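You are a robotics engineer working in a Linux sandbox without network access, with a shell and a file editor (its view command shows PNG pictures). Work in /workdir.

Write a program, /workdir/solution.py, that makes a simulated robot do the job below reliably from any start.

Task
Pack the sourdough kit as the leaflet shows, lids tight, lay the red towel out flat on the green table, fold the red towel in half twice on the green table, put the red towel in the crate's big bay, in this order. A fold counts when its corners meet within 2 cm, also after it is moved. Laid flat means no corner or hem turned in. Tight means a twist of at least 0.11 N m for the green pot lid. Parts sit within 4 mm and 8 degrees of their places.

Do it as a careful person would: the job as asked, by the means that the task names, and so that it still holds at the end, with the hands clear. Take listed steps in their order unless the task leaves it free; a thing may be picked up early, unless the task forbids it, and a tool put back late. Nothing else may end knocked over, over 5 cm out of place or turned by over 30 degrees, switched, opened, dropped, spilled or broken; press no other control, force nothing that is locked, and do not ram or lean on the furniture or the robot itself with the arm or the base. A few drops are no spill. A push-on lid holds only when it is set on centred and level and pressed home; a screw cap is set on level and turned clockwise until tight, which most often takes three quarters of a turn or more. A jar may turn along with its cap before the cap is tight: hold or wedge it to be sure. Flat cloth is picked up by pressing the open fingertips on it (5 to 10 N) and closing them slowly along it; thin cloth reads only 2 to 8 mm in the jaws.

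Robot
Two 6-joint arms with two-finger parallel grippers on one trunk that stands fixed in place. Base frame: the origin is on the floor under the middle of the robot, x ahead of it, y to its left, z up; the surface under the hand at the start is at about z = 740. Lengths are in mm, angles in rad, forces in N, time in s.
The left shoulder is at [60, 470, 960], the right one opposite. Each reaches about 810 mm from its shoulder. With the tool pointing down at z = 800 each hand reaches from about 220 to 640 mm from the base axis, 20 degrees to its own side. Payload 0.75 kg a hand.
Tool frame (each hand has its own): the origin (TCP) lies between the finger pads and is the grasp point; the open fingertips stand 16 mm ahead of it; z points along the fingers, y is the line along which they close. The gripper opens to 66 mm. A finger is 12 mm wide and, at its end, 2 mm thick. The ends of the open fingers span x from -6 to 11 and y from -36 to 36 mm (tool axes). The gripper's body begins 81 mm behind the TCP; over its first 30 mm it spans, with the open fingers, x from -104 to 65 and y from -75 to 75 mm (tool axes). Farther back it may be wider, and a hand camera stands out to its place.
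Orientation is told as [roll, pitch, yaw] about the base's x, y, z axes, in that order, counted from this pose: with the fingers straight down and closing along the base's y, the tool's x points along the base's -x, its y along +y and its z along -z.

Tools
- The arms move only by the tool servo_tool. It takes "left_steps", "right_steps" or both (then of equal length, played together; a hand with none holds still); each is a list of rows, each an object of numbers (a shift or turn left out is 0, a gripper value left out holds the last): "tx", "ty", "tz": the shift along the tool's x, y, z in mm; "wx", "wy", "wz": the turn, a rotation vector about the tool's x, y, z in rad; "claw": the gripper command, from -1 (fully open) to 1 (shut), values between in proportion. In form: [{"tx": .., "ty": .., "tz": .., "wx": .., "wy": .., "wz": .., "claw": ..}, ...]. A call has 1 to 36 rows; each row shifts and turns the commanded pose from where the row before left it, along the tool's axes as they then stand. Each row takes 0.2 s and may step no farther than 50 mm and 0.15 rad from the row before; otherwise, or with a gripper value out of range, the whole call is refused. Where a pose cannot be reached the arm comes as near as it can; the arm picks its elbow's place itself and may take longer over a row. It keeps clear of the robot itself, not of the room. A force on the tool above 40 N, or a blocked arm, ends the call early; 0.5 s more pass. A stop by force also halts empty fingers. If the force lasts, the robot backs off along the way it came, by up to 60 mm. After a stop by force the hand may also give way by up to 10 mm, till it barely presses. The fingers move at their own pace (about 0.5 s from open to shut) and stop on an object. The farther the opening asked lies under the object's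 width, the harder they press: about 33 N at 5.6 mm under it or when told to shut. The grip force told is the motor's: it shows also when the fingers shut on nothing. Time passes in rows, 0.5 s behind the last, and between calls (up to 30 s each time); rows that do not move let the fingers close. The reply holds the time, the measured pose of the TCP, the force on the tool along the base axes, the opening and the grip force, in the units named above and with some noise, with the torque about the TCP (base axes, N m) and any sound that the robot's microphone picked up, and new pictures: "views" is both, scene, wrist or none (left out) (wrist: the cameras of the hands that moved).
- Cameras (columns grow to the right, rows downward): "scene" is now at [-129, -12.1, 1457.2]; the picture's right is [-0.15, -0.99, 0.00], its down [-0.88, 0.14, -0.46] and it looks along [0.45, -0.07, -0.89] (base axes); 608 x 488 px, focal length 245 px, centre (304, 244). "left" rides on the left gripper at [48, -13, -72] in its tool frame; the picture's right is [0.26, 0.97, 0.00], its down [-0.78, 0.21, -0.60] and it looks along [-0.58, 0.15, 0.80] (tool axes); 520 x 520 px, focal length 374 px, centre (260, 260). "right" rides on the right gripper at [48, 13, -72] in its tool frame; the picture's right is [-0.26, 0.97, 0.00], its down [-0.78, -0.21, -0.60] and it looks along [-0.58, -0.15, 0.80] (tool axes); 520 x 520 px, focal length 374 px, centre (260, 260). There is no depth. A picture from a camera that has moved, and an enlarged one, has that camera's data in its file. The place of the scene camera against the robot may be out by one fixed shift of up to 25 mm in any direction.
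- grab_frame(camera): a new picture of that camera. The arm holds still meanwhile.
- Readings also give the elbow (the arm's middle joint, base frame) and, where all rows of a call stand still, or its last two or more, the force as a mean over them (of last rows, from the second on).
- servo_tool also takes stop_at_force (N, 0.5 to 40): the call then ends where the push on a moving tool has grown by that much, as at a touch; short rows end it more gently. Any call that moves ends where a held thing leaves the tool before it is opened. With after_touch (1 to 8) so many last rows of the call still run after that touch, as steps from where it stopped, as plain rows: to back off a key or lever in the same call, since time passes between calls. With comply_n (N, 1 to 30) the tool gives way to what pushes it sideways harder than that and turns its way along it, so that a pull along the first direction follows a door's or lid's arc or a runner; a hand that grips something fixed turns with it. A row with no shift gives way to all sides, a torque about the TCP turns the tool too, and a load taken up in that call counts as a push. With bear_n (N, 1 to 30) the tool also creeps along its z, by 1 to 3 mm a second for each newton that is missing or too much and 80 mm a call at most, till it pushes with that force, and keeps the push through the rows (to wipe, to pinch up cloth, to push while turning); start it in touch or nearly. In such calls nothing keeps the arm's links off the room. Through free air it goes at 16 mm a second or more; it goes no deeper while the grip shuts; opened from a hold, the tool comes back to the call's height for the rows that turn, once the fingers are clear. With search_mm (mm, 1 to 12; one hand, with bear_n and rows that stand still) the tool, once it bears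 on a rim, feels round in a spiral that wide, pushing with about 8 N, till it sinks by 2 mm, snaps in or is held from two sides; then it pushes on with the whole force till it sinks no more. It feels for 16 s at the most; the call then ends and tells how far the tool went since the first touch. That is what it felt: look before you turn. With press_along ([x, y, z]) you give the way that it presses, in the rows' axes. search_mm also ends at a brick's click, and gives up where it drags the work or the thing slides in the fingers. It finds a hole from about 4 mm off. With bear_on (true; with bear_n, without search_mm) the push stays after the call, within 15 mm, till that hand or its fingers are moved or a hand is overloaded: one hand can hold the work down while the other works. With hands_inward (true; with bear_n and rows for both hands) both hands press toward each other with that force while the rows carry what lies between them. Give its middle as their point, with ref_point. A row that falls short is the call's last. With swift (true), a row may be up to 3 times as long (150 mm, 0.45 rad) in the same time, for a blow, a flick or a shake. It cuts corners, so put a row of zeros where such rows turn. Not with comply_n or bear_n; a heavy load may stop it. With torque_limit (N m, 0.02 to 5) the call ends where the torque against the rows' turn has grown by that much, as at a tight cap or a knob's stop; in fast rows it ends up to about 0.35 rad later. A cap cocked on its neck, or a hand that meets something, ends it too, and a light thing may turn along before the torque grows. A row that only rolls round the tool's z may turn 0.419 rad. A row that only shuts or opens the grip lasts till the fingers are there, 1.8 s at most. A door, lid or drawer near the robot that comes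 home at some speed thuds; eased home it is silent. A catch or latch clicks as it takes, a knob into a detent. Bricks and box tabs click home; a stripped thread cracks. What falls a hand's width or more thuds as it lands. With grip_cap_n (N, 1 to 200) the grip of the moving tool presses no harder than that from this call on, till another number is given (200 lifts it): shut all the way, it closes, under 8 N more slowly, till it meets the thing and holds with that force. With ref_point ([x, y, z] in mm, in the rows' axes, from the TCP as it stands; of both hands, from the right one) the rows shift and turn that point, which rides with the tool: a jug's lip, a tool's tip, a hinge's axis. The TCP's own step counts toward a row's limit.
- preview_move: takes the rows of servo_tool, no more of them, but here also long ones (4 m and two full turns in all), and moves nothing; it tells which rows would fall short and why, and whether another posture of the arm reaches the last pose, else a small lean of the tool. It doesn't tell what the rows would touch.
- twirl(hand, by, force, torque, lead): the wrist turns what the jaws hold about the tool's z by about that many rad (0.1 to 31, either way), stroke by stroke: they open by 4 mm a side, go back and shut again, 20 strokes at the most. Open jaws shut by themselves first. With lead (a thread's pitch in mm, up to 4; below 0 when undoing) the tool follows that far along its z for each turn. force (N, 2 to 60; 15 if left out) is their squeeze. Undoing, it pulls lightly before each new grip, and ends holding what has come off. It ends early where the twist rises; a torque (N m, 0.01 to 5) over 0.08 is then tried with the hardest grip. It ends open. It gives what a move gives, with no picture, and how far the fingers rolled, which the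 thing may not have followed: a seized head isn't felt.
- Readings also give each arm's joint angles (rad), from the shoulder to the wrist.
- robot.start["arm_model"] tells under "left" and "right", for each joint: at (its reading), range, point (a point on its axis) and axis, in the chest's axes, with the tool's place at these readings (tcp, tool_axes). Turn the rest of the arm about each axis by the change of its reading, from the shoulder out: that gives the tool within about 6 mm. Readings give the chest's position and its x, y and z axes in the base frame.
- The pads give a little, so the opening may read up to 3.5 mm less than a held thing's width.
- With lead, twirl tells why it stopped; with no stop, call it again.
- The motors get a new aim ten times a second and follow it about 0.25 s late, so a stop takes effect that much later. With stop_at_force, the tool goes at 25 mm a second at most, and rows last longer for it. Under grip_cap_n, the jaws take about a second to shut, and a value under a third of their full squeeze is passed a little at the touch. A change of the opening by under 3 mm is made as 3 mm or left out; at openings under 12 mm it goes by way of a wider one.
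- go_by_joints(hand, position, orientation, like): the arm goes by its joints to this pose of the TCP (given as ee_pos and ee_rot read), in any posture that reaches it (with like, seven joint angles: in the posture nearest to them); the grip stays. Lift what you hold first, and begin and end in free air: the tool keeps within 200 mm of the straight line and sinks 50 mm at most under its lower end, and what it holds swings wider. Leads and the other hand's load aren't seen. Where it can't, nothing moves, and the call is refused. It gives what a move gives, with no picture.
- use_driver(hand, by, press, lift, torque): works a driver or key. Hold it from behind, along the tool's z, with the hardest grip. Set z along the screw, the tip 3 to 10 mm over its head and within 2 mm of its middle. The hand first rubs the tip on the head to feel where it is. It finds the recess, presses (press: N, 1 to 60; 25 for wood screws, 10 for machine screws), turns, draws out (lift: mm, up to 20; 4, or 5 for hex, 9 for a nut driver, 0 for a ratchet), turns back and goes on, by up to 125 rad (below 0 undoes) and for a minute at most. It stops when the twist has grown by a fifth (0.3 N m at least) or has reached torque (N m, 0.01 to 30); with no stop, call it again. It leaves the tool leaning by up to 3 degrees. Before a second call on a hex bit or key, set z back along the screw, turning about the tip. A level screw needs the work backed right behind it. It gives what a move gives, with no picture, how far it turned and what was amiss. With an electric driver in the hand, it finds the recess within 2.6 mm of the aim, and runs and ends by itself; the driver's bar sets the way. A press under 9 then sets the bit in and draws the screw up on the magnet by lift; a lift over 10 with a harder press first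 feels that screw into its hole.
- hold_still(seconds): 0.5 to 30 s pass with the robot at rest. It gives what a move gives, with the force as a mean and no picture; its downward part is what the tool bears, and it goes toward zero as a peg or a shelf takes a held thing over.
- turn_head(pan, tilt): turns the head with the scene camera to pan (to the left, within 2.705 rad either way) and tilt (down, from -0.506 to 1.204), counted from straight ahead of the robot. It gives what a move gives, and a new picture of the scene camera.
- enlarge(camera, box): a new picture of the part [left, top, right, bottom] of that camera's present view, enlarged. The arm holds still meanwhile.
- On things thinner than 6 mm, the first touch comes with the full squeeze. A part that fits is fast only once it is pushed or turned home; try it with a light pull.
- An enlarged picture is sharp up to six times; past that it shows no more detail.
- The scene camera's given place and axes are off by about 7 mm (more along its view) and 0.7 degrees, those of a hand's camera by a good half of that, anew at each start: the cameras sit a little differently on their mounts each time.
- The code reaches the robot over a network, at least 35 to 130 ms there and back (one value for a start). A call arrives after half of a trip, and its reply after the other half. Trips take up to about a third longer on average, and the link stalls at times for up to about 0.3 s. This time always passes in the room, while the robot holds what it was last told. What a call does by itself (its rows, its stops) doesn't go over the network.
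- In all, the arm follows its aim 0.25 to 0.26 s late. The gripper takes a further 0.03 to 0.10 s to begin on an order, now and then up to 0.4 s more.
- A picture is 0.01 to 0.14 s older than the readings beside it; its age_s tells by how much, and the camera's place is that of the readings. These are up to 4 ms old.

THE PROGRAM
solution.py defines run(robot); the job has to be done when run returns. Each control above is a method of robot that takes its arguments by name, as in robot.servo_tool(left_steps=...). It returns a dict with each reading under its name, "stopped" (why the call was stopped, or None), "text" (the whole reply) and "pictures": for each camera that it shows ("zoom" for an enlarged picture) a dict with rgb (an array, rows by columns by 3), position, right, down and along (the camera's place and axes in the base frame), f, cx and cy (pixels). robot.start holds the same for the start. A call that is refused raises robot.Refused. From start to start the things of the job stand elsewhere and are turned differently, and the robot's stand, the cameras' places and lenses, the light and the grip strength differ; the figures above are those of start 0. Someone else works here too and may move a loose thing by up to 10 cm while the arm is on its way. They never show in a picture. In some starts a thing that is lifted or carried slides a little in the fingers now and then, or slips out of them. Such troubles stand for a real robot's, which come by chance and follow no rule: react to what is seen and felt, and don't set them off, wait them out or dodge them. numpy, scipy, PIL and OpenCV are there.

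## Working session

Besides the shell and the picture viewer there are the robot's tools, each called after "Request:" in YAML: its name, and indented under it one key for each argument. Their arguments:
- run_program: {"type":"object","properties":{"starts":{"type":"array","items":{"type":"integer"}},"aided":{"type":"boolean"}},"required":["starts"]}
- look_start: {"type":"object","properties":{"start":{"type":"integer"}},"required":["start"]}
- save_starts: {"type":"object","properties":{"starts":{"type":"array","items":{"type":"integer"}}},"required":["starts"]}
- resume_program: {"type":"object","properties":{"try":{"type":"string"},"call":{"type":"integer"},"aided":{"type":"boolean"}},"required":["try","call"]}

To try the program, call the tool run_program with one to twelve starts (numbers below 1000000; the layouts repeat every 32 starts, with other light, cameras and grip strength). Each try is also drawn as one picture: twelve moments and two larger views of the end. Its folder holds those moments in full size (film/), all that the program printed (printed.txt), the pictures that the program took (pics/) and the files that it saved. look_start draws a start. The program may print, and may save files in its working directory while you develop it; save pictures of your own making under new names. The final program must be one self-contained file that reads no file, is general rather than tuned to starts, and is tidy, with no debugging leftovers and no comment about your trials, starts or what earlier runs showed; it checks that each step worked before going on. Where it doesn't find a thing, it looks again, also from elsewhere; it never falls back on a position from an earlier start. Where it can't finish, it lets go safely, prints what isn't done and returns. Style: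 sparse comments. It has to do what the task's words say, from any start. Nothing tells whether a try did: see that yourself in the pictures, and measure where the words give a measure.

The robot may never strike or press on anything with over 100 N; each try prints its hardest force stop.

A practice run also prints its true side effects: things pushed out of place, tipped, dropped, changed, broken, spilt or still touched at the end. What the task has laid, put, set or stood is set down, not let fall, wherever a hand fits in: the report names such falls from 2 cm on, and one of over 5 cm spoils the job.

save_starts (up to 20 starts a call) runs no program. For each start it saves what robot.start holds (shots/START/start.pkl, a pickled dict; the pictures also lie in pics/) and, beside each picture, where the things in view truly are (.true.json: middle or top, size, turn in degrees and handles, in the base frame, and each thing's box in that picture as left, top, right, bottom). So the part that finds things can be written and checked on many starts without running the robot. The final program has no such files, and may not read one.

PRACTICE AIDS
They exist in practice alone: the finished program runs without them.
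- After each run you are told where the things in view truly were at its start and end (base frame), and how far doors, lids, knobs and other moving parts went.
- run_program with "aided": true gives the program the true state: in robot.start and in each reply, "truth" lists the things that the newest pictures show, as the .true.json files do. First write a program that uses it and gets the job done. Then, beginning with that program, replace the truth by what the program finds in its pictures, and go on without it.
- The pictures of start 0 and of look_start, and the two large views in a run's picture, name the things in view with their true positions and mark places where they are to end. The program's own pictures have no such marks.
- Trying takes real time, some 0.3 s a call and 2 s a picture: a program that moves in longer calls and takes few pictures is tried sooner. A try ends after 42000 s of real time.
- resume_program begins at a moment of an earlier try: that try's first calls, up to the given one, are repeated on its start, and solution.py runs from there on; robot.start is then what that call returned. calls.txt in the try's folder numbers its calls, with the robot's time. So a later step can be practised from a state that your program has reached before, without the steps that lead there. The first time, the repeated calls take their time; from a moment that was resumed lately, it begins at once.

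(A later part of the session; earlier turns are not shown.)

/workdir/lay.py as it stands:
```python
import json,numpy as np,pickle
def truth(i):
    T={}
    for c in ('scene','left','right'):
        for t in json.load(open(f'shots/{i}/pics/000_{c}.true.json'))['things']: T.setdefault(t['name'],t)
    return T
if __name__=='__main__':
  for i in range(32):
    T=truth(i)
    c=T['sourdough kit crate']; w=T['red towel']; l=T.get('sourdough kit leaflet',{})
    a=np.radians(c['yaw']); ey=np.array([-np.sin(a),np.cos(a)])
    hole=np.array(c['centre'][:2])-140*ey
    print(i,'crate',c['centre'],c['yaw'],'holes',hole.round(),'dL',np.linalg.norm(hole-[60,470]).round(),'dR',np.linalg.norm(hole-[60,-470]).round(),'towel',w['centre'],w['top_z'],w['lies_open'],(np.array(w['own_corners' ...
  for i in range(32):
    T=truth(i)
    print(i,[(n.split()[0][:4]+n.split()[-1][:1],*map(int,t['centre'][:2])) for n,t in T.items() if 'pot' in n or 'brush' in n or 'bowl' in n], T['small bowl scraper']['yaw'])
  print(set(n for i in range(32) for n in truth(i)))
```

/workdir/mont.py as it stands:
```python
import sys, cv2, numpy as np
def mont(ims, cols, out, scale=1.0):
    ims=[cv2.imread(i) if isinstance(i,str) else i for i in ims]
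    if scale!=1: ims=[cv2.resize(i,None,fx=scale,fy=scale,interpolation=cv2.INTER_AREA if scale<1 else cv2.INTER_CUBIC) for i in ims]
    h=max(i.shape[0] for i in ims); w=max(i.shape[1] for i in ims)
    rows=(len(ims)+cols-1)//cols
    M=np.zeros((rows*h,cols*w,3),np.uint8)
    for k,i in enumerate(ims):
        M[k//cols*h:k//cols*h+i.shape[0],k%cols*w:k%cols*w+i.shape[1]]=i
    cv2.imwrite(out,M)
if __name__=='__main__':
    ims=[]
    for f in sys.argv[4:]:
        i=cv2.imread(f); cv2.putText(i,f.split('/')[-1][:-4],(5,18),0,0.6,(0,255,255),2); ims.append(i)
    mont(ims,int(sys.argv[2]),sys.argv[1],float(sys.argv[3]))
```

```bash
cd /workdir && cat src/60_kit.py
```

```text
# ---------------------------------------------------------------- packing the kit

HALF_TURN = pose(R=spin(np.pi * Z))
CRATE_CORNERS = np.array([[-126, -195, 0], [126, -195, 0], [126, 195, 0], [-126, 195, 0.0]])
LEANS = np.array([0, 10, 20, 27, 34, 40, 46]) * DEG
HOLE_DEPTH = Crate.DECK - Crate.FLOOR


def holding(part, lean):
    """The pose of a round part in the tool frame when it is held at that lean."""
    height = 7 + 2 * np.sin(abs(lean)) if part.height < 20 else max(part.height - 20, 27.5)
    R = downward(0, lean)
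    return inverse(pose(height * Z - R @ PAD, R))


def holding_blade(lean):
    """The same for the scraper, held by one end; below 0 the hand's camera is on top."""
    R = downward(np.pi * (lean < 0), lean * DEG)
    return inverse(pose([-28, 0, 46] - R @ PAD, R))


def dragged(C, point, by):
    """Where a crate at C comes to when it is dragged a short way by a point of it."""
    centre = carry(C, -30 * Y)
    lever = np.cross(Z, carry(C, point) - centre) / 160
    shift = np.linalg.solve(np.eye(3) + np.outer(lever, lever), by)
    return pose(centre + shift, spin(lever @ shift / 160 * Z)) @ pose(-centre) @ C


class Packer:
    def __init__(self, rig, scene):
        self.rig, self.scene = rig, scene

    def seat(self, part):
        return self.scene.crate.T @ part.seat

    def relief(self, part):
        """What is in the way of the hand that moves this part."""
        return Relief(self.scene, part, *[pot for pot, lid in zip(self.scene.pots, self.scene.lids) if lid is part])

    def transfer(self, relief, arm, part, source, target):
        """The cost and the hold of the arm's best way to take the part from one place to the other."""
        best, leans = (np.inf, None), LEANS
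        if target[2, 3] > TABLE + 1:
            leans = LEANS[:1] if part is self.scene.lids[0] else LEANS[:4]
        for lean in leans:
            hold, cost = holding(part, lean), 40 * lean
            for place, opening in ((target, part.width + 10), (source, part.width + 22)):
                if cost < best[0]:
                    cost += relief.best_pose(arm, place, hold, min(opening, OPEN))[0]
            best = min(best, (cost, hold), key=first)
        return best

    def free_spots(self, relief, room, count=40):
        """Free places on the table, those first that both arms reach best."""
        free = (relief.heights < TABLE + 1) & self.scene.on_table(GRID, 10)
        space = ndimage.distance_transform_edt(free)[::4, ::4] * CELL
        spots, space = GRID[::4, ::4][space > room], space[space > room]
        beyond = [np.maximum(norm((spots - arm.shoulder)[:, :2], axis=1) - 570, 0) for arm in self.rig.arms]
        spots = spots[np.argsort(beyond[0] + 1.3 * beyond[1] - 2 * np.minimum(space, room + 25))]
        for _ in range(count):
            if len(spots):
                yield standing(spots[0])
                spots = spots[norm(spots - spots[0], axis=1) > 30]

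    def next_hop(self, part):
        """The arm, the hold and the place (None for its seat) of the part's next move."""
        relief, right = self.relief(part), self.rig.right
        cost, hold = self.transfer(relief, right, part, part.T, self.seat(part))
        options = [(cost, right, hold, None)]
        for spot in self.free_spots(relief, part.radius + 14):
            if len(options) > 10 or cost < 45:
                break
            onward = self.transfer(relief, right, part, spot, self.seat(part))[0]
            if onward == np.inf:
                onward = norm((spot[:3, 3] - right.shoulder)[:2]) - 400
                if onward > norm((part.foot - right.shoulder)[:2]) - 440:
                    continue
            for arm in self.rig.arms:
                effort, hold = self.transfer(relief, arm, part, part.T, spot)
                if hold is not None and norm(spot[:3, 3] - part.foot) > 30:
                    options.append((35 + effort + onward, arm, hold, spot))
        cost, arm, hold, spot = min(options, key=first)
        if hold is None:
            raise Trouble(f'no hand can take the {part.name}')
        log('hop', part.name, part.foot, arm.side, 'lean %.0f' % (180 - tilt(hold) / DEG), 'to', spot if spot is None else spot[:3, 3], 'cost %.0f' % cost)  #DBG
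        return arm, hold, spot

    def take(self, arm, part, hold):
        is_blade = part is self.scene.scraper
        opening = min(part.width + 22, OPEN)
        self.rig.park([other for other in self.rig.arms if other is not arm])
        for _ in range(3):
            before = part.T
            T = Relief(self.scene, part).best_pose(arm, part.T, hold, opening, 2 if is_blade else 24)[1]
            if T is None:
                raise Trouble(f'the {part.name} cannot be reached')
            rise = part.top + 14 - carry(T, TIP)[2]
            arm.grip(opening)
            Relief(self.scene).travel({arm: shifted(T, rise * Z)})
            if self.scene.sight(arm, part)[part] < 0.2:
                raise Trouble(f'the {part.name} is no longer where it was')
            T = part.T @ inverse(before) @ T if is_blade else shifted(T, part.foot - before[:3, 3])
            if norm(part.foot - before[:3, 3]) < 7:
                break
        else:
            raise Trouble(f'the {part.name} keeps moving')
        truth(part)  #DBG
        arm.go(shifted(T, (rise - 6) * Z), shifted(T, 14 * Z), speed=70)
        if arm.lower(T, stride=5, push=8) > 5:
            raise Trouble(f'the fingers do not pass the {part.name}')
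        if arm.miss(T)[2] < -2.5:
            arm.go(T, speed=20, rest=1)
        log('taking', part.name, arm.miss(T))  #DBG
        self.clasp(arm, part)
        arm.go(shifted(T, 18 * Z), speed=50)
        arm.check_load()

    def clasp(self, arm, part):
        hold = inverse(arm.tool) @ part.T
        arm.grip(part.width + 9)
        arm.grip(0, 3)
        log('took', part.name, arm.width)  #DBG
        if not max(part.width - 6, 1) < arm.width < part.width + 3:
            raise Trouble(f'the fingers missed the {part.name}')
        if part is self.scene.scraper:
            across = hold[:3, 1]
            hold = pose(R=spin(np.cross(across, np.sign(across[1]) * Y))) @ hold
        hold[1, 3] = 0
        arm.load, arm.hold = part, hold

    def release(self, arm, away=40 * Z):
        if arm.load:
            arm.load.T = arm.tool @ arm.hold
        arm.load = None
        arm.grip(min(arm.width + 11, OPEN), 2)
        arm.go(shifted(arm.tool, away), speed=120)

    def put_down(self, arm, spot):
        part = arm.load
        relief = Relief(self.scene, part)
        T = relief.best_pose(arm, spot, arm.hold, part.width + 8)[1]
        if T is None:
            raise Trouble(f'no room to set the {part.name} down')
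        relief.travel({arm: shifted(T, 16 * Z)})
        self.scene.sight(arm)
        T = upright(T @ arm.hold, spot[:3, 3]) @ inverse(arm.hold)
        arm.go(shifted(T, 7 * Z), speed=50)
        arm.lower(shifted(T, -2 * Z), arm.hold[:3, 3], stride=4, push=5)
        log('put', part.name, arm.miss(T))  #DBG
        self.release(arm)
        truth(part)  #DBG
        part.T = standing(part.foot)

    def over_seat(self, arm, height):
        """Brings the held part over its seat and looks at both; returns the tool pose that seats it."""
        part, crate = arm.load, self.scene.crate
        for _ in range(4):
            relief, before = self.relief(part), crate.T
            T = relief.best_pose(arm, self.seat(part), arm.hold, part.width + 8, 2 if part is self.scene.scraper else 24)[1]
            if T is None:
                raise Trouble(f'the seat of the {part.name} cannot be reached')
            if norm(arm.miss(T)[:2]) < 15:
                arm.go(shifted(arm.tool, (height - arm.miss(T)[2]) * Z), shifted(T, height * Z), speed=70, rest=2)
                arm.check_load()
            else:
                Relief(self.scene, part).travel({arm: shifted(T, height * Z)})
            if self.scene.sight(arm, crate)[crate] < 0.5:
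                self.scene.follow_moved_crate()
            elif norm(self.seat(part)[:3, 3] - carry(before, part.seat[:3, 3])) < 8:
                truth(part)  #DBG
                return crate.T @ inverse(before) @ T
        raise Trouble('the crate keeps moving')

    def insert(self, arm):
        """Lowers the held pot, brush or lid into its seat."""
        part = arm.load
        depth = 11 if part in self.scene.lids else HOLE_DEPTH
        for attempt in range(6):
            T = self.over_seat(arm, depth + 22)
            T = upright(T @ arm.hold, self.seat(part)[:3, 3]) @ inverse(arm.hold)
            goal = shifted(T, 1.1 * (attempt > 1) * heading(2.5 * attempt) - 2 * Z)
            arm.go(shifted(goal, (depth + 15) * Z), speed=50)
            left = arm.lower(goal, arm.hold[:3, 3], push=5.5, gate=depth + 2) - 2
            log('inserted', part.name, attempt, '%.1f' % left)  #DBG
            seated(self, part)  #DBG
            arm.check_load()
            if left < depth - 4:
                return
        raise Trouble(f'the {part.name} does not go into its seat')

    def push(self, arm, forces):
        """Presses down ever harder till a lid snaps on; tells whether it did."""
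        start = arm.aim = arm.tool
        for force in forces:
            if 'snap' in self.rig.sounds or not arm.press(force, start):
                break
            log('  press', force, arm.miss(start), self.rig.reply['right_ft_force'])  #DBG
            if arm.miss(start)[2] < -5:
                break
        arm.press(0, arm.tool)
        return 'snap' in self.rig.sounds

    def press_lid(self, arm):
        """Presses the lid home, first as it is held, then with the shut fingertips."""
        part = arm.load
        snapped = self.push(arm, (8, 14, 20))
        seated(self, part)  #DBG
        self.release(arm, 32 * Z)
        if not snapped:
            arm.grip(0)
            T = shifted(arm.tool, carry(self.seat(part), part.height * Z) - carry(arm.tool, TIP))
            arm.go(shifted(T, 12 * Z), speed=50)
            arm.lower(T, push=4)
            snapped = self.push(arm, (14, 20, 25, 30, 34))
            seated(self, part)  #DBG
            arm.go(shifted(T, 40 * Z), speed=120)
        if not snapped:
            raise Trouble(f'the {part.name} does not snap on')

    def screw_lid(self, arm):
        """Turns the lid on, bearing down so that the pot stays put."""
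        part = arm.load
        for stroke in range(3):
            start = arm.aim = arm.tool
            arm.press(12 + 3 * stroke, start)
            tight = False
            while arm.angles[5] < 2.3 and not tight:
                r = arm.roll(0.42)
                t = DBG['truth']  #DBG
                log('  turn %.2f' % arm.angles[5], arm.miss(start, 0 * Z), r['right_ft_force'], r['right_ft_torque'][2], '%.0f' % (1000 * (backward(arm.shoulder, arm.command) - arm.angles)[5]), [(t[n]['yaw'], t[n]['foot_top_z'][0], t[n]['tilt']) for n in ('green pot lid', 'starter pot') if n in t])  #DBG
                tight = abs(r['right_ft_torque'][2]) > 0.5
            arm.aim = arm.tool
            arm.press(0, arm.tool)
            if tight or stroke == 2:
                break
            arm.grip(OPEN)
            T = upright(arm.tool @ arm.hold, self.seat(part)[:3, 3] + 2 * Z) @ inverse(arm.hold)
            arm.go(shifted(arm.tool, 20 * Z), speed=80)
            arm.roll(-2.6 - arm.angles[5], 0.35)
            T = downward(bearing(-arm.tool[:3, 0]))
            T = pose(self.seat(part)[:3, 3] + 9 * Z - T @ (1, 0, PAD[2]), T)
            arm.go(shifted(T, 14 * Z), speed=60)
            arm.lower(T, stride=4)
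            log('  regrasp', arm.miss(T))  #DBG
            arm.grip(0, 3)
        seated(self, part)  #DBG
        self.release(arm)

    def blade_hold(self, arm, place):
        relief = Relief(self.scene, self.scene.scraper)
        return min(((relief.best_pose(arm, place, hold, 26, 2)[0], hold) for hold in map(holding_blade, (43, -38))), key=first)

    def pass_scraper(self):
        """The left hand takes the scraper by one end and passes it to the right."""
        scene, left, right = self.scene, self.rig.left, self.rig.right
        part = scene.scraper
        relief = Relief(scene, part)
        holds = self.blade_hold(left, part.T)[1], self.blade_hold(right, self.seat(part))[1]
        self.take(left, part, holds[0])
        place = standing((390, 0), np.pi / 2, TABLE)
        place[2, 3] += max(relief.depths(carry(place, next(part.corners())))[-1] + 25, 80)
        relief.travel({left: min((place @ turn @ inverse(left.hold) for turn in (pose(), HALF_TURN)), key=lambda T: T[1, 2])})
        scene.check_blade(left)
        T = max((part.T @ turn @ inverse(holds[1]) for turn in (pose(), HALF_TURN)), key=lambda T: T[1, 2])
        right.grip(34)
        relief.travel({right: T @ pose(-70 * Z)})
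        left.check_load()
        right.go(T @ pose(-25 * Z), speed=70)
        right.go(T, speed=40, rest=1)
        log('handover', right.miss(T))  #DBG
        part.T = left.tool @ left.hold
        self.clasp(right, part)
        self.release(left, -70 * left.tool[:3, 2])
        scene.check_blade(right)
        self.rig.park([left])

    def slot_in(self, arm):
        """Sets the scraper into the slot at a slant, the corner under the fingers first."""
        part = arm.load
        for aside in (0, 0, 1, -1, 0, 1.8, -1.8, .5, -.5, 0):
            self.over_seat(arm, HOLE_DEPTH + 30)
            self.scene.check_blade(arm)
            seat = self.seat(part)
            T = (seat if seat[:3, 0] @ part.T[:3, 0] > 0 else seat @ HALF_TURN) @ inverse(arm.hold)
            ahead = unit(T[:3, 2] * (1, 1, 0))
            across = np.cross(ahead, Z)
            corner = seat[:3, 3] - 40 * ahead
            point = carry(inverse(T), corner)
            slanted = pose(corner, spin(9 * DEG * across) @ T[:3, :3]) @ pose(-point)
            goal = shifted(slanted, 3 * ahead + aside * across + (HOLE_DEPTH - 5) * Z)
            arm.go(shifted(goal, 20 * Z), speed=50)
            left = arm.lower(goal, point, gate=5)
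            log('corner', aside, '%.1f' % left)  #DBG
            if left < 2 and arm.lower(shifted(slanted, 1.5 * Z), point) < 3:
                arm.go(shifted(T, 2 * Z), speed=20, touching=True)
                return
            seated(self, part)  #DBG
        raise Trouble('the scraper does not go into its slot')

    def reach_gap(self, C):
        """How far the holes of a crate at C lie outside the right arm's easy reach."""
        holes = norm((carry(C, [(x, y, 0) for x, y, _ in Crate.HOLES]) - self.rig.right.shoulder)[:, :2], axis=1)
        return max(holes[0] - 555, holes.max() - 580, 290 - holes.min(), 0)

    def shortfall(self, C):
        """The same, and how nearly the slot points at the shoulder, which would leave the wrist straight."""
        askew = abs(C[:3, 1] @ heading(self.rig.right.radial(carry(C, Crate.SLOT))))
        return self.reach_gap(C) + 120 * max(0.55 - askew, 0) * (self.scene.scraper not in self.scene.packed)

    def crate_is_handy(self):
        scraper = self.scene.scraper
        return self.reach_gap(self.scene.crate.T) < 12 and (
            scraper in self.scene.packed or self.blade_hold(self.rig.right, self.seat(scraper))[0] < 32)

    def plan_drag(self, shortfall, overhang):
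        """The tool poses of the drag by a wall that best makes up the crate's shortfall."""
        scene, arm = self.scene, self.rig.right
        relief, whole = Relief(scene, scene.crate, *scene.packed), Relief(scene, scene.crate)
        rim = np.vstack([line(a, b, Z, 10)[:, 0] for a, b in zip(CRATE_CORNERS, np.roll(CRATE_CORNERS, 1, 0))])
        walls = [(x, 192.5, 0) for x in (-85, -40, 0, 40, 85)] + [(x, y, 90) for x in (-123.5, 123.5) for y in (-30, 20, 90, 155)]
        room = max(relief.depths(carry(scene.crate.T, rim) + Z)[1], 0)
        options = []
        for (x, y, yaw), half in itertools.product(walls, (0, 180)):
            grasp = pose((x, y, 26), downward((yaw + half) * DEG)) @ pose(-PAD)
            effort = whole.cost(arm, scene.crate.T @ grasp, hand_points(34))
            for way in map(heading, np.arange(0, 360, 20) * DEG) if effort < np.inf else ():
                C, path = scene.crate.T, [scene.crate.T @ grasp]
                for distance in range(15, 230, 15):
                    C = dragged(C, (x, y, 0), 15 * way)
                    path = path + [C @ grasp]
                    if (not scene.on_table(carry(C, CRATE_CORNERS), (-12, -overhang)).all() or arm.strain(path[-1]) > 0.8
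                            or relief.depths(carry(C, rim) + Z)[1] > room):
                        break
                    pushed = way @ unit(carry(C, -30 * Y) - path[-1][:3, 3])
                    options.append((effort / 2 + distance * (1.3 + 0.3 * pushed) + 6 * shortfall(dragged(C, (x, y, 0), -12 * way)), path))
        if not options:
            raise Trouble('the crate cannot be drawn nearer')
        return min(options, key=first)[1]

    def drag_crate(self, shortfall, overhang=12):
        scene, arm, crate = self.scene, self.rig.right, self.scene.crate
        path, before = self.plan_drag(shortfall, overhang), crate.T
        log('drag', path[0][:3, 3], tw(gap(path[0], path[-1])), shortfall(crate.T), shortfall(path[-1] @ inverse(path[0]) @ crate.T), 'crate to', (path[-1] @ inverse(path[0]) @ crate.T)[:3, 3])  #DBG
        arm.grip(34)
        Relief(scene).travel({arm: shifted(path[0], 40 * Z)})
        if scene.sight(arm, crate)[crate] < 0.3 or norm(crate.foot - before[:3, 3]) > 10:
            raise Trouble('the crate is no longer where it was')
        path = [crate.T @ inverse(before) @ T for T in path]
        arm.go(shifted(path[0], 12 * Z), speed=70)
        if arm.lower(path[0], stride=5, push=8) > 6:
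            raise Trouble('the fingers do not pass the wall of the crate')
        arm.grip(0, 3)
        self.rig.follow({arm: path + [shifted(path[-1], (path[-1] - path[-2])[:3, 3] / 3)]}, touching=True)
        log('drawn', arm.miss(path[-1]), arm.width, self.rig.reply['right_ft_force'])  #DBG
        arm.go(arm.tool, touching=True)
        arm.grip(20)
        self.release(arm)

    def advance(self, part):
        """Takes the part to its seat, by way of the table where one hand cannot do it."""
        arm = self.rig.right
        if part is self.scene.scraper:
            self.pass_scraper()
            self.slot_in(arm)
        else:
            for _ in range(4):
                arm, hold, spot = self.next_hop(part)
                self.take(arm, part, hold)
                if spot is None:
                    break
                self.put_down(arm, spot)
            else:
                raise Trouble(f'the {part.name} cannot be brought to its seat')
            self.rig.sounds = ''
            self.insert(arm)
        if part is self.scene.lids[0]:
            self.screw_lid(arm)
        elif part in self.scene.lids:
            self.press_lid(arm)
        else:
            self.release(arm)
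        log('DONE', part.name)  #DBG
        seated(self, part)  #DBG
        self.scene.packed.append(part)
        self.scene.follow_crate()

    def let_go(self):
        """Sets down whatever the hands hold, and lifts them clear."""
        for arm in self.rig.arms:
            if arm.load:
                relief = Relief(self.scene, arm.load)
                spots = [(relief.best_pose(arm, spot, arm.hold, arm.load.width + 8)[0], spot)
                         for spot in self.free_spots(relief, arm.load.radius + 14)]
                with contextlib.suppress(Trouble, ValueError):
                    self.put_down(arm, min(spots, key=first)[1])
            if arm.load or arm.tool[2, 3] < 860:
                self.release(arm)

    def pack(self):
        scene, drags = self.scene, 0
        for _ in range(len(scene.parts) + 20):
            try:
                waiting = [part for part in scene.parts if part not in scene.packed]
                if not waiting:
                    return
                if drags < 5 and not self.crate_is_handy():
                    drags += 1
                    self.drag_crate(self.shortfall)
                elif waiting[0].T is None:
                    raise Trouble(f'the {waiting[0].name} is not in view')
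                else:
                    self.advance(waiting[0])
            except Trouble as trouble:
                log('TROUBLE', trouble)  #DBG
                truth(waiting[0], True)  #DBG
                self.let_go()
            scene.survey()
            truth(scene.crate)  #DBG
```

```bash
cd /workdir; cat dev/dbg.py dev/x1.py dev/x3.py dev/x8.py dev/mock.py build.py ck.py
```

```text
def draw(view, things, others=(), scale=1):
    I = cv2.resize(np.uint8(view.rgb[..., ::-1] * (0.6 + 0.4 * view.clear[..., None])), None, fx=scale, fy=scale, interpolation=cv2.INTER_CUBIC)
    for t in things:
        if t.T is None: continue
        P, u, n = trace(view, t, others)
        if len(P) < 2: continue
        o, s = probe(view, t.tint, u, n, 2)
        for a, oo, ss in zip(u, o, s):
            cv2.circle(I, tuple(int(x) for x in ((a + .5) * scale - .5) * 16), 14, (255, 255, 0) if ss > .3 and abs(oo) < 1.5 else (0, 0, 255), -1, cv2.LINE_AA, 4)
    return I


import sys as _sys, pickle as _pickle, time as _time, os as _os
np.set_printoptions(precision=1, suppress=True, linewidth=220)
DBG = {'n': 0, 'truth': {}, 't': 0, 'out': None, 'log': None, 'offline': False, 't0': _time.time()}
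TRUE_NAMES = {'crate': 'sourdough kit crate', 'green pot': 'starter pot', 'yellow pot': 'flour pot', 'purple pot': 'seed pot', 'blue pot': 'salt pot', 'brush': 'round flour brush',
              'scraper': 'small bowl scraper', 'green lid': 'green pot lid', 'yellow lid': 'yellow pot lid', 'purple lid': 'purple pot lid', 'blue lid': 'blue pot lid'}
def tw(g): return g * [1, 1, 1, 1 / DEG, 1 / DEG, 1 / DEG]
def log(*a):
    if DBG['offline']: return print(*a)
    if DBG['out'] is None: DBG['out'] = open('out.txt', 'w', buffering=1)
    print(f"{DBG['n']} {DBG['t']:.0f}s", *a, file=DBG['out'])
def record(name, k, r):
    DBG['n'] += 1; DBG['t'] = r.get('time_s', DBG['t'])
    for t in r.get('truth') or []: DBG['truth'][t['name']] = t
    if DBG['offline']: return
    if DBG['log'] is None: DBG['log'] = open('log.pkl', 'wb')
    _pickle.dump((name, k, {a: b for a, b in r.items() if a != 'pictures'}, _time.time() - DBG['t0']), DBG['log']); DBG['log'].flush()
    odd = {a: b for a, b in r.items() if not a.startswith(('left_', 'right_', 'chest', 'head')) and 'joints allow' not in a and 'times; it has' not in a and a != 'taken' and not a.startswith(('stops so', 'stopped in')) and a not in ('pictures', 'text', 'truth', 'time_s') and b is not None}
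    if odd: log('  !', name, odd)
def show(tag, view, things=(), others=()):
    if not DBG['offline']: cv2.imwrite(f"d{DBG['n']:04d}_{tag}.jpg", draw(view, things, others))
def truth(thing, raw=False):
    t = DBG['truth'].get(TRUE_NAMES.get(thing.name, thing.name))
    if raw: return log('  RAW', t)
    if t and thing.T is not None:
        log('  TRUE', thing.name, t['centre'], 'tilt', t['tilt'], 'yaw', t['yaw'], 'est-true', thing.middle - t['centre'] - DBG.get('gauge', 0), 'tilt %.1f' % (tilt(thing.T) / DEG), 'yaw %.1f' % (bearing(thing.T[:3, 0]) / DEG), {k: v for k, v in t.items() if k not in ('name', 'centre', 'size', 'yaw', 'tilt', 'foot_top_z')})
def gauge(scene):
    t = DBG['truth'].get('green table')
    if t: DBG['gauge'] = scene.table.foot - t['top']; log('gauge', DBG['gauge'])
def seated(packer, part):
    t = DBG['truth'].get(TRUE_NAMES.get(part.name, part.name)); c = DBG['truth'].get('sourdough kit crate')
    if t and c:
        C = standing(c['centre'], bearing(packer.scene.crate.T[:3, 0]))
        log('  SEAT', part.name, np.array(t['centre']) - carry(C @ part.seat, part.height / 2 * Z), 'tilt', t['tilt'], 'yaw', t['yaw'], 'z', t['foot_top_z'], 'crate', c['centre'][:2], c['yaw'], 'F', packer.rig.reply['right_ft_force'])
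def snap(rig, tag, cams=()):
    if DBG['offline']: return
    u = rig.head.project(np.array([470, 60, 830.]))
    rgb = rig.call('enlarge', camera='scene', box=[u[0] - 115, u[1] - 92, u[0] + 115, u[1] + 92])['pictures']['zoom']['rgb']
    cv2.imwrite(f"s{DBG['n']:04d}_{tag}.jpg", np.asarray(rgb)[..., ::-1])
    cloth(tag)
    for c in cams:
        cv2.imwrite(f"s{DBG['n']:04d}_{tag}_{c}.jpg", np.asarray(rig.call('grab_frame', camera=c)['pictures'][c]['rgb'])[..., ::-1])
def cloth(tag=''):
    t = DBG['truth'].get('red towel')
    if t: log('  CLOTH', tag, np.int32(t['own_corners']).tolist(), t['lies_open'], t['top_z'], {k: v for k, v in t.items() if k not in ('name', 'centre', 'corners', 'own_corners', 'lies_open', 'top_z', 'box')})
def show_outline(view, o):
    if DBG['offline']: return
    I = np.uint8(view.rgb[..., ::-1]).copy()
    for p in view.project(o.points[::3]): cv2.circle(I, tuple(map(int, p)), 1, (255, 255, 0), -1)
    for t in o.tips:
        a, b = view.project(np.array([t.point, t.point + 25 * t.out]))
        cv2.line(I, tuple(map(int, a)), tuple(map(int, b)), (0, 255, 255), 2); cv2.putText(I, '%.0f' % (t.angle / DEG), tuple(map(int, b)), 0, .7, (0, 255, 255), 2)
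        if t.hem is not None: cv2.line(I, tuple(map(int, a)), tuple(map(int, view.project(t.point + 45 * t.hem))), (255, 0, 0), 3)
    I = cv2.copyMakeBorder(I, 0, 0, 0, max(660 - I.shape[1], 0), 0)
    x = int(np.clip(view.project(o.points).mean(0)[0] - 330, 0, I.shape[1] - 660))
    cv2.imwrite(f"s{DBG['n']:04d}_look.jpg", I[:, x:x + 660])
    log('  look', 'area %.3f flaw %.1f' % (o.area, o.flaw()), o.sides(), np.int32(o.corners()[:, :2]).tolist(), [(np.int32(t.point[:2]).tolist(), int(t.angle / DEG)) for t in o.tips]); cloth()
    _pickle.dump((cv2.imencode('.png', np.uint8(view.rgb + .5))[1], view.T, view.f, view.centre + .5, DBG['truth'].get('red towel'), DBG.get('gauge')), open(f"v{DBG['n']:04d}.pkl", 'wb'))
def checkpoint(scene, tag, **more):
    rig = scene.rig
    st = dict(arms=[{k: v for k, v in vars(a).items() if k not in ('rig', 'load')} for a in rig.arms], head=(rig.head.T, rig.head.f, rig.head.centre + .5, rig.head.size),
              things={t.name: t.T for t in [scene.table, scene.crate, scene.rest] + scene.parts}, packed=[t.name for t in scene.packed], towel=scene.towel, leaflet=scene.leaflet, more=more, gauge=DBG.get('gauge', 0))
    _pickle.dump(st, open(f"ck_{DBG['n']:04d}_{tag}.pkl", 'wb')); log('CHECKPOINT', tag)
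def restore(robot):
    import base64, zlib
    S = _pickle.loads(zlib.decompress(base64.b64decode(STATE)))
    now = robot.hold_still(seconds=0.5)['time_s']; st = S[min(S, key=lambda t: abs(t + 0.7 - now))]; log('RESUME', st['more']['name'], now)
    rig = Rig.__new__(Rig); rig.robot, rig.reply, rig.sounds = robot, robot.start, ''
    rig.arms = rig.left, rig.right = Arm.__new__(Arm), Arm.__new__(Arm)
    for a, d in zip(rig.arms, st['arms']): vars(a).update(d, rig=rig, load=None)
    T, f, c, size = st['head']; rig.head = View(np.zeros((size[1], size[0], 3)), T, f, c)
    rig.call('hold_still', seconds=0.5)
    s = Scene(rig)
    for t in [s.table, s.crate, s.rest] + s.parts: t.T = st['things'][t.name]
    s.packed = [t for t in s.parts if t.name in st['packed']]; s.towel, s.leaflet = st['towel'], st['leaflet']; DBG['gauge'] = st['gauge']
    return rig, s, st['more']
def run(robot):
    rig = Rig(robot); s = Scene(rig)
    s.survey(); gauge(s)
    s.calibrate()
    p = Packer(rig, s)
    p.pack()
    log('END', [t.name for t in s.packed])
def dump(rig, s):
    spots = {a: [np.array([x, a.sign * y, 0]) for x in (-40, 25, 90) for y in (90, 155, 220)] + [np.array([90, a.sign * 30, 0])] * 3 for a in rig.arms}
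    for part in s.parts + [s.rest]:
        if part.T is None or part.foot[1] > 440: continue
        relief = Relief(s, part); opening = min(part.width + 24, OPEN); best = (np.inf, None, None)
        for arm in rig.arms:
            for lean in LEANS:
                R = downward(0, lean); hold = inverse(pose(max(part.height - 18, 9 if part.is_round else 13) * Z - R @ PAD, R))
                c, T = relief.best_pose(arm, part.T, hold, opening, 24 if part.is_round else 2)
                best = min(best, (c + 40 * lean, arm, T), key=first)
        c, arm, T = best
        if T is None: log('cannot dump', part.name); continue
        rig.park([a for a in rig.arms if a is not arm])
        arm.grip(opening)
        try:
            Relief(s).travel({arm: shifted(T, 40 * Z)}, 0); arm.go(T, speed=90); arm.grip(0)
            P = spots[arm].pop(0) + (836 + T[2, 3] - part.foot[2]) * Z; part.T = None
            G = pose(P, downward(arm.radial(P)))
            arm.go(shifted(T, 180 * Z), shifted(G, 80 * Z), G, speed=240); arm.grip(min(arm.width + 14, OPEN)); arm.go(shifted(G, 80 * Z))
        except Trouble as e: log('dump', e)
    rig.park()
def crowding(C): return max(carry(C, CRATE_CORNERS)[:, 1].max() + 165, 0) + max(norm((carry(C, Crate.BAY) - (60, -470, 0))[:2]) - 590, 0)
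def prepare(robot):
    rig = Rig(robot); s = Scene(rig)
    s.survey(); gauge(s)
    s.calibrate()
    p = Packer(rig, s)
    dump(rig, s)
    for _ in range(3):
        if crowding(s.crate.T) < 35: break
        try: p.drag_crate(crowding, 85)
        except Trouble as e: log('TROUBLE', e); p.let_go()
        rig.park(); s.find_crate(s.overview()); truth(s.crate)
    checkpoint(s, 'clear')
    return rig, s
ROUNDS = 11
def next_slant():
    SLANTS.append(SLANTS.pop(0)); log('SLANT', SLANTS[-1]); checkpoint(SCENE, 'hem'); return SLANTS[-1]
def again(f, ends, way, length):
    snap(f.rig, 'laidA')
    f.move({a: e - 60 * way + (length + 45) * Z for a, e in ends.items()}, {a: e - (length + 15) * way + (length + 30) * Z for a, e in ends.items()}, rest=4, speed=150)
    snap(f.rig, 'hung')
    f.move(*[{a: e - b * way + z * Z for a, e in ends.items()} for b, z in ((length + 12, length + 5), (length - 35, length - 30), (15, 26), (0, 14))], speed=90)
    snap(f.rig, 'laidB')
def towel(rig, s):
    global SLANTS, OFFSETS, SCENE
    k = int(s.crate.foot[0] * 10); SCENE = s
    SLANTS = list(np.roll([0, 90, 45], k % 3)); OFFSETS = 0, 0, (-8, 6)[k % 2]
    f = Folder(rig, s); log('origin', f.origin, SLANTS, OFFSETS)
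    try:
        f.flatten(); checkpoint(s, 'flat')
        f.fold_lengthwise(); checkpoint(s, 'fold1')
        f.fold_across(); checkpoint(s, 'fold2')
        f.stow(); Outline(rig.overview(carry(s.crate.T, CRATE_CORNERS), 1040), TABLE + 12); truth(s.crate)
    except Trouble as e: log('TROUBLE', e)
def run(robot):
    towel(*(restore(robot)[:2] if 'STATE' in globals() else prepare(robot)))
def reach2(arm, point, R):
    options = []
    for lean in range(0, 70, 2):
        L = spin(lean * DEG * np.cross(heading(arm.radial(point)), Z)) @ R
        T = pose(point - L @ TIP, L)
        options.append((arm.strain(T), T))
        if options[-1][0] < 0.6: break
    return min(options, key=first)[1]
class F2(Folder):
    def state(self):
        l, r = (carry(a.tool, TIP) for a in self.rig.arms)
        return np.r_[(l + r) / 2 - TABLE * Z, bearing(l - r) - np.pi / 2, norm(l - r), self.leans]
    def poses(self, b):
        return {a: reach2(a, b[:3] + TABLE * Z + a.sign * b[4] / 2 * heading(b[3] + np.pi / 2), downward(b[3] - a.sign * np.pi / 2, lean * DEG)) for a, lean in zip(self.rig.arms, b[5:])}
    def sweep(self, *bars, speed=140, rest=0):
        last, legs = self.bar, []
        for b in bars:
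            b = np.r_[b, self.width, self.goal_leans]
            n = int(max((norm(b[:3] - last[:3]) + abs(b[3] - last[3]) * b[4] / 2) / (0.2 * speed), abs(b[3] - last[3]) / 0.09)) + 1
            legs += [self.poses(x) for x in np.linspace(last, b, n + 1)[1:]]; last = b
        self.bar = last
        ok = self.rig.go(*legs, speed=240, rest=rest, touching=True)
        log('  swept', ok, [(arm.side, arm.miss(T), arm.width, int(180 - tilt(T) / DEG), self.rig.reply[arm.side + '_ft_force']) for arm, T in legs[-1].items()])
    def taut(self, b):
        self.width += 6
        while True:
            self.sweep(b)
            if self.span() < self.width - 7 or self.width > 420: break
            self.width += 8
        log('span', self.width, self.span()); self.width = self.span() + 2
    def grab(self, points, leans, way=None, gape=GAPE):
        l, r = points; self.leans = self.goal_leans = leans; self.width = norm(l - r)
        b = np.r_[(l + r)[:2] / 2, 2, bearing(l - r) - np.pi / 2, self.width, leans]
        poses = self.poses(b); shift = 0 * Z if way is None else gape / 2 * way
        self.jaws(poses, [gape])
        Relief(self.scene, 'towel').travel(self.poses(b + [0, 0, 70, 0, 70 * (self.width < 200), 0, 0]), 0)
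        self.rig.go(self.poses(b + [0, 0, 35, 0, 0, 0, 0]), speed=120)
        self.bear(poses, 9)
        for arm, T in poses.items(): log('bear', arm.side, arm.miss(T), 'strain %.2f' % arm.strain(T), 'side tilt %.1f' % (T[2, 1] / DEG))
        if self.width < 200: snap(self.rig, 'bear', ['left', 'right'])
        self.jaws(poses, np.linspace(gape, 0, 7)[1:], {arm: shift for arm in poses})
        self.rig.go({arm: shifted(T, shift + 12 * Z) for arm, T in poses.items()}, speed=50)
        if any(arm.width > 4 for arm in poses): self.jaws(poses, [0])
        for arm, T in poses.items(): log('pinch', arm.side, carry(T, TIP), 'yaw 0 lean 0', arm.miss(T), arm.width, gape)
        self.yaws = dict.fromkeys(poses, 0); self.bar = b; b[:3] += shift + 12 * Z
    def drape(self, end, angle, length, leans):
        """Lifts, turns and lays down toward the robot."""
        b = self.bar
        self.sweep(np.r_[b[:2], length + 45, b[3]])
        self.goal_leans = leans
        at = lambda back, z: np.r_[np.add(end, back * heading(angle)[:2]), z, angle]
        self.taut(at(length * 0.7, length + 45))
        self.sweep(at(length + 22, length + 25), rest=4)
        snap(self.rig, 'hung')
        self.sweep(at(length + 18, length + 3), at(length - 50, length - 45), at(18, 26), at(0, 12), speed=110)
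        snap(self.rig, 'laid')
    def fold1(self):
        c = self.look().corners()
        self.grab([end + 18 * unit(c.mean(0) - end) for end in (c[2:].mean(0), c[:2].mean(0))], (0, 0))
        self.drape((365, 82), 25 * DEG, (SHORT - GAPE) / 2, (0, 0))
        self.slip_off(-heading(25 * DEG))
    def fold2(self):
        c = self.look(5).corners()
        self.grab([end + 14 * unit(c.mean(0) - end) for end in (c[1:3].mean(0), c[[0, 3]].mean(0))], (15, 31))
        self.drape((335, 130), 0, (LONG - GAPE) / 2, (20, 27))
        self.slip_off(-X)
    def again(self, depth):
        c = self.look(8).corners(); u = unit(c[3] + c[2] - c[0] - c[1]); way = np.cross(u, Z)
        self.grab([c[3] - 14 * u + (depth - GAPE / 2) * way, c[0] + 14 * u + (depth - GAPE / 2) * way], (20, 27), way)
        self.drape((335, 60), 0, LONG / 2 - depth, (20, 27))
        self.slip_off(-X)
def run(robot):
    rig, s, more = restore(robot); f = F2(rig, s)
    try:
        f.fold1(); checkpoint(s, 'fold1')
        f.fold2(); checkpoint(s, 'fold2')
        f.again(36); f.look(8)
    except Trouble as e: log('TROUBLE', e)
# crude towel mock: catches Python errors and reach problems.  usage: mock.py ckfile [seed]
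exec(open('/workdir/dev/lib.py').read())
import base64,zlib
class Mock:
    class Refused(Exception): pass
    def __init__(s,st,seed):
        s.cmd={a['side']:a['command'].copy() for a in st['arms']}; s.w={'left':66.,'right':66.}; s.pin={}; s.t=0; s.rig=None
        n,m=13,15; s.U=np.stack(np.meshgrid(np.linspace(0,SHORT,n),np.linspace(0,LONG,m),indexing='ij'),-1).reshape(-1,2); I=np.arange(n*m).reshape(n,m)
        s.Q=np.stack([I[:-1,:-1],I[1:,:-1],I[1:,1:],I[:-1,1:]],-1).reshape(-1,4); s.E=[]
        for p in (0,1): s.E+=[(I[p:-1:2].ravel(),I[p+1::2].ravel(),1),(I[:,p:-1:2].ravel(),I[:,p+1::2].ravel(),1),(I[p:-1:2,:-1].ravel(),I[p+1::2,1:].ravel(),.5),(I[p:-1:2,1:].ravel(),I[p+1::2,:-1].ravel(),.5)]
        r=np.random.default_rng(seed); P=s.U-s.U.mean(0)
        for k in range(3*(seed>0)):
            h=heading(r.uniform(0,7))[:2]; d=(P-P.mean(0))@h-r.uniform(10,50); P=P-2*np.maximum(d,0)[:,None]*h
        s.P=np.c_[P-P.mean(0)+(450,40),np.full(len(P),741.)]; s.start=s.reply()
    def tip(s,h):
        a=getattr(s.rig,h); return carry(a.true(backward(a.shoulder,s.read[h]),a.errors),TIP)
    def reply(s):
        s.read={}
        for h,T in s.cmd.items():
            sh=np.array([60,470 if h=='left' else -470,960.]); q=backward(sh,T); s.read[h]=forward(sh,q+2.9*weight_moments(q)/1000)[0]
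            if norm(wrist(T)-sh)>612: print('  OUT OF REACH',h,T[:3,3],norm(wrist(T)-sh))
            if s.rig: s.read[h]=shifted(s.read[h],max(742-s.tip(h)[2],0)*Z)
        if len(s.pin)==2:
            d=s.tip('left')-s.tip('right'); e=max(norm(d)-norm(s.U[s.pin['left']]-s.U[s.pin['right']]),0)/2*unit(d)
            s.read={'left':shifted(s.read['left'],-e),'right':shifted(s.read['right'],e)}
        r={'stopped':None,'time_s':s.t,'pictures':{}}
        for h,T in s.read.items(): r.update({h+'_ee_pos':T[:3,3],h+'_ee_rot':Rotation.from_matrix(T[:3,:3]@downward(0).T).as_euler('xyz'),h+'_grip_width':s.w[h],h+'_ft_force':[0,0,0],h+'_ft_torque':[0,0,0]})
        return r
    def hold_still(s,seconds): return s.reply()
    def servo_tool(s,left_steps=(),right_steps=(),**k):
        assert 0<max(len(left_steps),len(right_steps))<=36 and (not left_steps or not right_steps or len(left_steps)==len(right_steps))
        for rows in itertools.zip_longest(left_steps,right_steps,fillvalue={}):
            old={h:s.tip(h) for h in s.cmd}; s.t+=.2
            for h,row in zip(('left','right'),rows):
                s.cmd[h]=s.cmd[h]@nudged(pose(),np.array([row.get(x,0) for x in ROW_KEYS],float))
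                if 'claw' in row:
                    assert abs(row['claw'])<=1; s.w[h]=(1-row['claw'])*33
                    if s.w[h]>8: s.pin.pop(h,None)
                    elif s.w[h]<1:
                        d=norm(s.P-old[h],axis=1)
                        if d.min()<24: s.pin[h]=d.argmin(); s.w[h]=2.5
            s.reply(); new={h:s.tip(h) for h in s.cmd}
            for f in np.linspace(0,1,13)[1:] if s.pin else ():
                P0=s.P.copy(); s.P[:,2]-=4
                for _ in range(4):
                    for a,b,k in s.E:
                        d=s.P[b]-s.P[a]; l=norm(d,axis=1)[:,None]+1e-6; c=d*(1-norm(s.U[b]-s.U[a],axis=1)[:,None]/l)*k/2; s.P[a]+=c; s.P[b]-=c
                    low=s.P[:,2]<741.5; s.P[low]+=.3*(P0[low]-s.P[low])*(1,1,0)
                    for h,i in s.pin.items():
                        p=old[h]+f*(new[h]-old[h]); d=s.P-p; s.P=p+d*np.minimum(norm(s.U-s.U[i],axis=1)/(norm(d,axis=1)+1e-6),1)[:,None]
                    s.P[:,2]=np.maximum(s.P[:,2],741)
        s.t+=.6
        return s.reply()
    def enlarge(s,camera,box):
        H=s.rig.head; k=H.size[0]/(box[2]-box[0]); c=(H.centre+.5-box[:2])*k; I=np.zeros((488,608,3),np.uint8); I[:]=80,105,89
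        d=(s.P-H.eye)@H.T[:3,:3]; u=d[:,:2]/d[:,2:]*H.f*k+c-.5
        for q in s.Q: cv2.fillConvexPoly(I,cv2.convexHull(np.int32(u[q]*8)),(150,55,45),8,3)
        return {'pictures':{'zoom':{'rgb':I,'f':H.f*k,'cx':c[0],'cy':c[1]}}}
st=pickle.load(open(sys.argv[1],'rb')); st['more']['name']='mock'; STATE=base64.b64encode(zlib.compress(pickle.dumps({0:st})))
exec(open(sys.argv[3]).read()); snap=checkpoint=lambda *a,**k:None
def show_outline(v,o): print("  look %.2f %.0f"%(o.area,o.flaw()),o.sides(),np.int32(o.corners()[:,:2]).tolist())
if len(sys.argv)>4: Outline.is_flat=lambda s:True
robot=Mock(st,int(sys.argv[2])); _restore=restore
def restore(robot):
    r=_restore(robot); robot.rig=r[0]; return r
run(robot); print('time',robot.t)
import sys,glob,re
# build.py [final] [extra files...]
args=sys.argv[1:]; final='final' in args; extra=[a for a in args if a.endswith('.py')]
out=next((a[2:] for a in args if a.startswith('o=')),'solution.py')
parts=[open(f).read().rstrip('\n') for f in sorted(glob.glob('/workdir/src/*.py'))]
s='\n\n\n'.join(parts)+'\n'
if final: s=''.join(l for l in s.splitlines(True) if '#DBG' not in l)
else: s+='\n\n'+open('/workdir/dev/dbg.py').read()+''.join('\n\n'+open(f).read() for f in extra)
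open(out,'w').write(s); compile(s,out,'exec')
# ck.py rundir:call ... : states after those calls of the tries' own logs, keyed by the robot's time
import sys,zlib,base64
exec(open('/workdir/dev/lib.py').read())
S={}
for arg in sys.argv[1:]:
    d,n=arg.split(':'); n=int(n)
    f=max(f for f in glob.glob(f'runs/{d}/ck_*.pkl') if int(os.path.basename(f)[3:7])<=n); n0=int(os.path.basename(f)[3:7])
    st=pickle.load(open(f,'rb')); L=list(stream(d))
    for name,k,r,_ in L[n0:n]:
        for a in st['arms']:
            rows=k.get(a['side']+'_steps',[])
            for row in rows: a['command']=a['command']@nudged(pose(),np.array([row.get(x,0) for x in ROW_KEYS],float))
            if rows and ('bear_n' in k or r['stopped']): a['command']=reading(r,a['side']); a['bias']=np.zeros(6)
    t=[r['time_s'] for _,_,r,_ in L[:n] if 'time_s' in r][-1]; st['more']['name']=arg; S[t]=st; print(arg,t)
open('/workdir/dev/state.py','w').write('STATE = %r\n'%base64.b64encode(zlib.compress(pickle.dumps(S))))
```

```bash
cd /workdir && cat dev/lib.py dev/t13.py dev/t23.py; ls shots | head -50; nproc
```

```text
import os,sys,glob,json,pickle,time
sys.path.insert(0,'/workdir')
from mont import mont
for f in sorted(glob.glob('/workdir/src/*.py'))+['/workdir/dev/dbg.py']: exec(compile(open(f).read(),f,'exec'))
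np.set_printoptions(precision=2,suppress=True,linewidth=200)
def pic(f):
    j=json.load(open(f[:-4]+'.json')); j['rgb']=cv2.imread(f)[:,:,::-1].copy(); return j
def vw(f):
    j=pic(f); return View(j['rgb'],camera_pose(j),j['f'],(j['cx'],j['cy']))
def tw(g): return g*[1,1,1,1/DEG,1/DEG,1/DEG]
def reading(r,h): return pose(r[h+'_ee_pos'],Rotation.from_euler('xyz',r[h+'_ee_rot']).as_matrix()@np.diag([-1.,1,-1]))
def truthT(t):
    if 'top' in t: return standing(t['top'])
    return standing(t['centre'],t['yaw']*DEG,t['foot_top_z'][0])
DBG['offline']=True
def stream(f):
    f=open(f if f.endswith('.pkl') else f'/workdir/runs/{f}/log.pkl','rb')
    while True:
        try: yield pickle.load(f)
        except Exception: return
exec(open('/workdir/dev/lib.py').read())
import lay
class Fake:
    def __init__(s,i): s.start=pickle.load(open(f'/workdir/shots/{i}/start.pkl','rb'))
def world(i):
    rig=Rig(Fake(i)); s=Scene(rig); T=lay.truth(i)
    s.table.T=standing(T.get('green table',{'top':[600,-70]})['top'])
    for t in [s.crate,s.rest]+s.parts:
        n=TRUE_NAMES.get(t.name,t.name)
        if n in T: t.T=truthT(T[n])
    if s.rest.T is None: s.rest.T=shifted(s.scraper.T,-6*Z)
    v=vw(f'/workdir/shots/{i}/pics/000_scene.png'); s.find_clutter(v)
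    patch=np.maximum(footprint(np.array(T['red towel']['corners'])),s.towel>0)>0
    s.towel=np.float32(patch*np.minimum(15+1.5*CELL*ndimage.distance_transform_edt(patch),60)); s.leaflet=0*s.towel
    return rig,s,Packer(rig,s)
if __name__=='__main__':
  log=lambda *a:None
  for i in map(int,sys.argv[1:]):
    rig,s,p=world(i); t0=time.time(); out=[i]
    for k in range(4):
        if p.crate_is_handy(): break
        try: path=p.plan_drag(p.shortfall,12)
        except Trouble as e: out.append(str(e)); break
        b=p.shortfall(s.crate.T); s.crate.T=path[-1]@inverse(path[0])@s.crate.T; g=gap(path[0],path[-1]); out.append('drag %.0f>%.0f (%.0fmm %.0fdeg)'%(b,p.shortfall(s.crate.T),norm(g[:3]),g[5]/DEG))
    r=Relief(s,s.scraper)
    out.append([round(r.best_pose(rig.left,s.scraper.T,holding_blade(l),26,2)[0],0) for l in (43,-38)])
    out.append([round(r.best_pose(rig.right,p.seat(s.scraper),holding_blade(l),26,2)[0],0) for l in (43,-38)])
    s.packed.append(s.scraper); s.follow_crate()
    for part in s.parts[1:]*('hops' in os.environ):
        h=''
        try:
          for k in range(4):
            arm,hold,spot=p.next_hop(part); h+=arm.side[0]+'%.0f'%(180-tilt(hold)/DEG)
            if spot is None: break
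            part.T=spot
        except Trouble as e: h+='FAIL'
        out.append(h); s.packed.append(part); s.follow_crate()
    print(*[str(o).replace('np.float64','') for o in out],'%.0fs'%(time.time()-t0),flush=True)
exec(open('/workdir/dev/lib.py').read())
import base64,zlib
def at(d,n):
    global STATE
    f=max(f for f in glob.glob(f'/workdir/runs/{d}/ck_*.pkl') if int(os.path.basename(f)[3:7])<=n)
    STATE=base64.b64encode(zlib.compress(open(f,'rb').read()))
    r=[r for _,_,r,_ in list(stream(d))[:n] if 'left_ee_pos' in r][-1]
    class R:
        start=r
        def hold_still(s,seconds): return r
    return restore(R())[:2]
if __name__=='__main__':
  rig,s=at('019_start22',int(sys.argv[1])); f=Folder(rig,s); f.yaws={rig.right:0}; L=rig.left
  print(rig.right.tool[:3,3],s.crate.T[:3,3],carry(s.crate.T,CRATE_CORNERS),[t.name for t in s.known])
  rel=Relief(s,'towel'); o=cKDTree(limb(rig.right,rig.right.tool))
  for yaw in range(-120,61,20):
    T=reaching(L,np.array([350,-85,742.]),yaw*DEG,yaw*DEG); print(yaw,'%.0f'%(180-tilt(T)/DEG),'%.2f'%L.strain(T),rel.depths(carry(T,hand_points(50))),o.query(limb(L,T))[0].min())
0
1
10
11
12
13
14
15
16
17
18
19
2
20
21
22
23
24
25
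26
27
28
29
3
30
31
4
5
6
7
8
9
2
```

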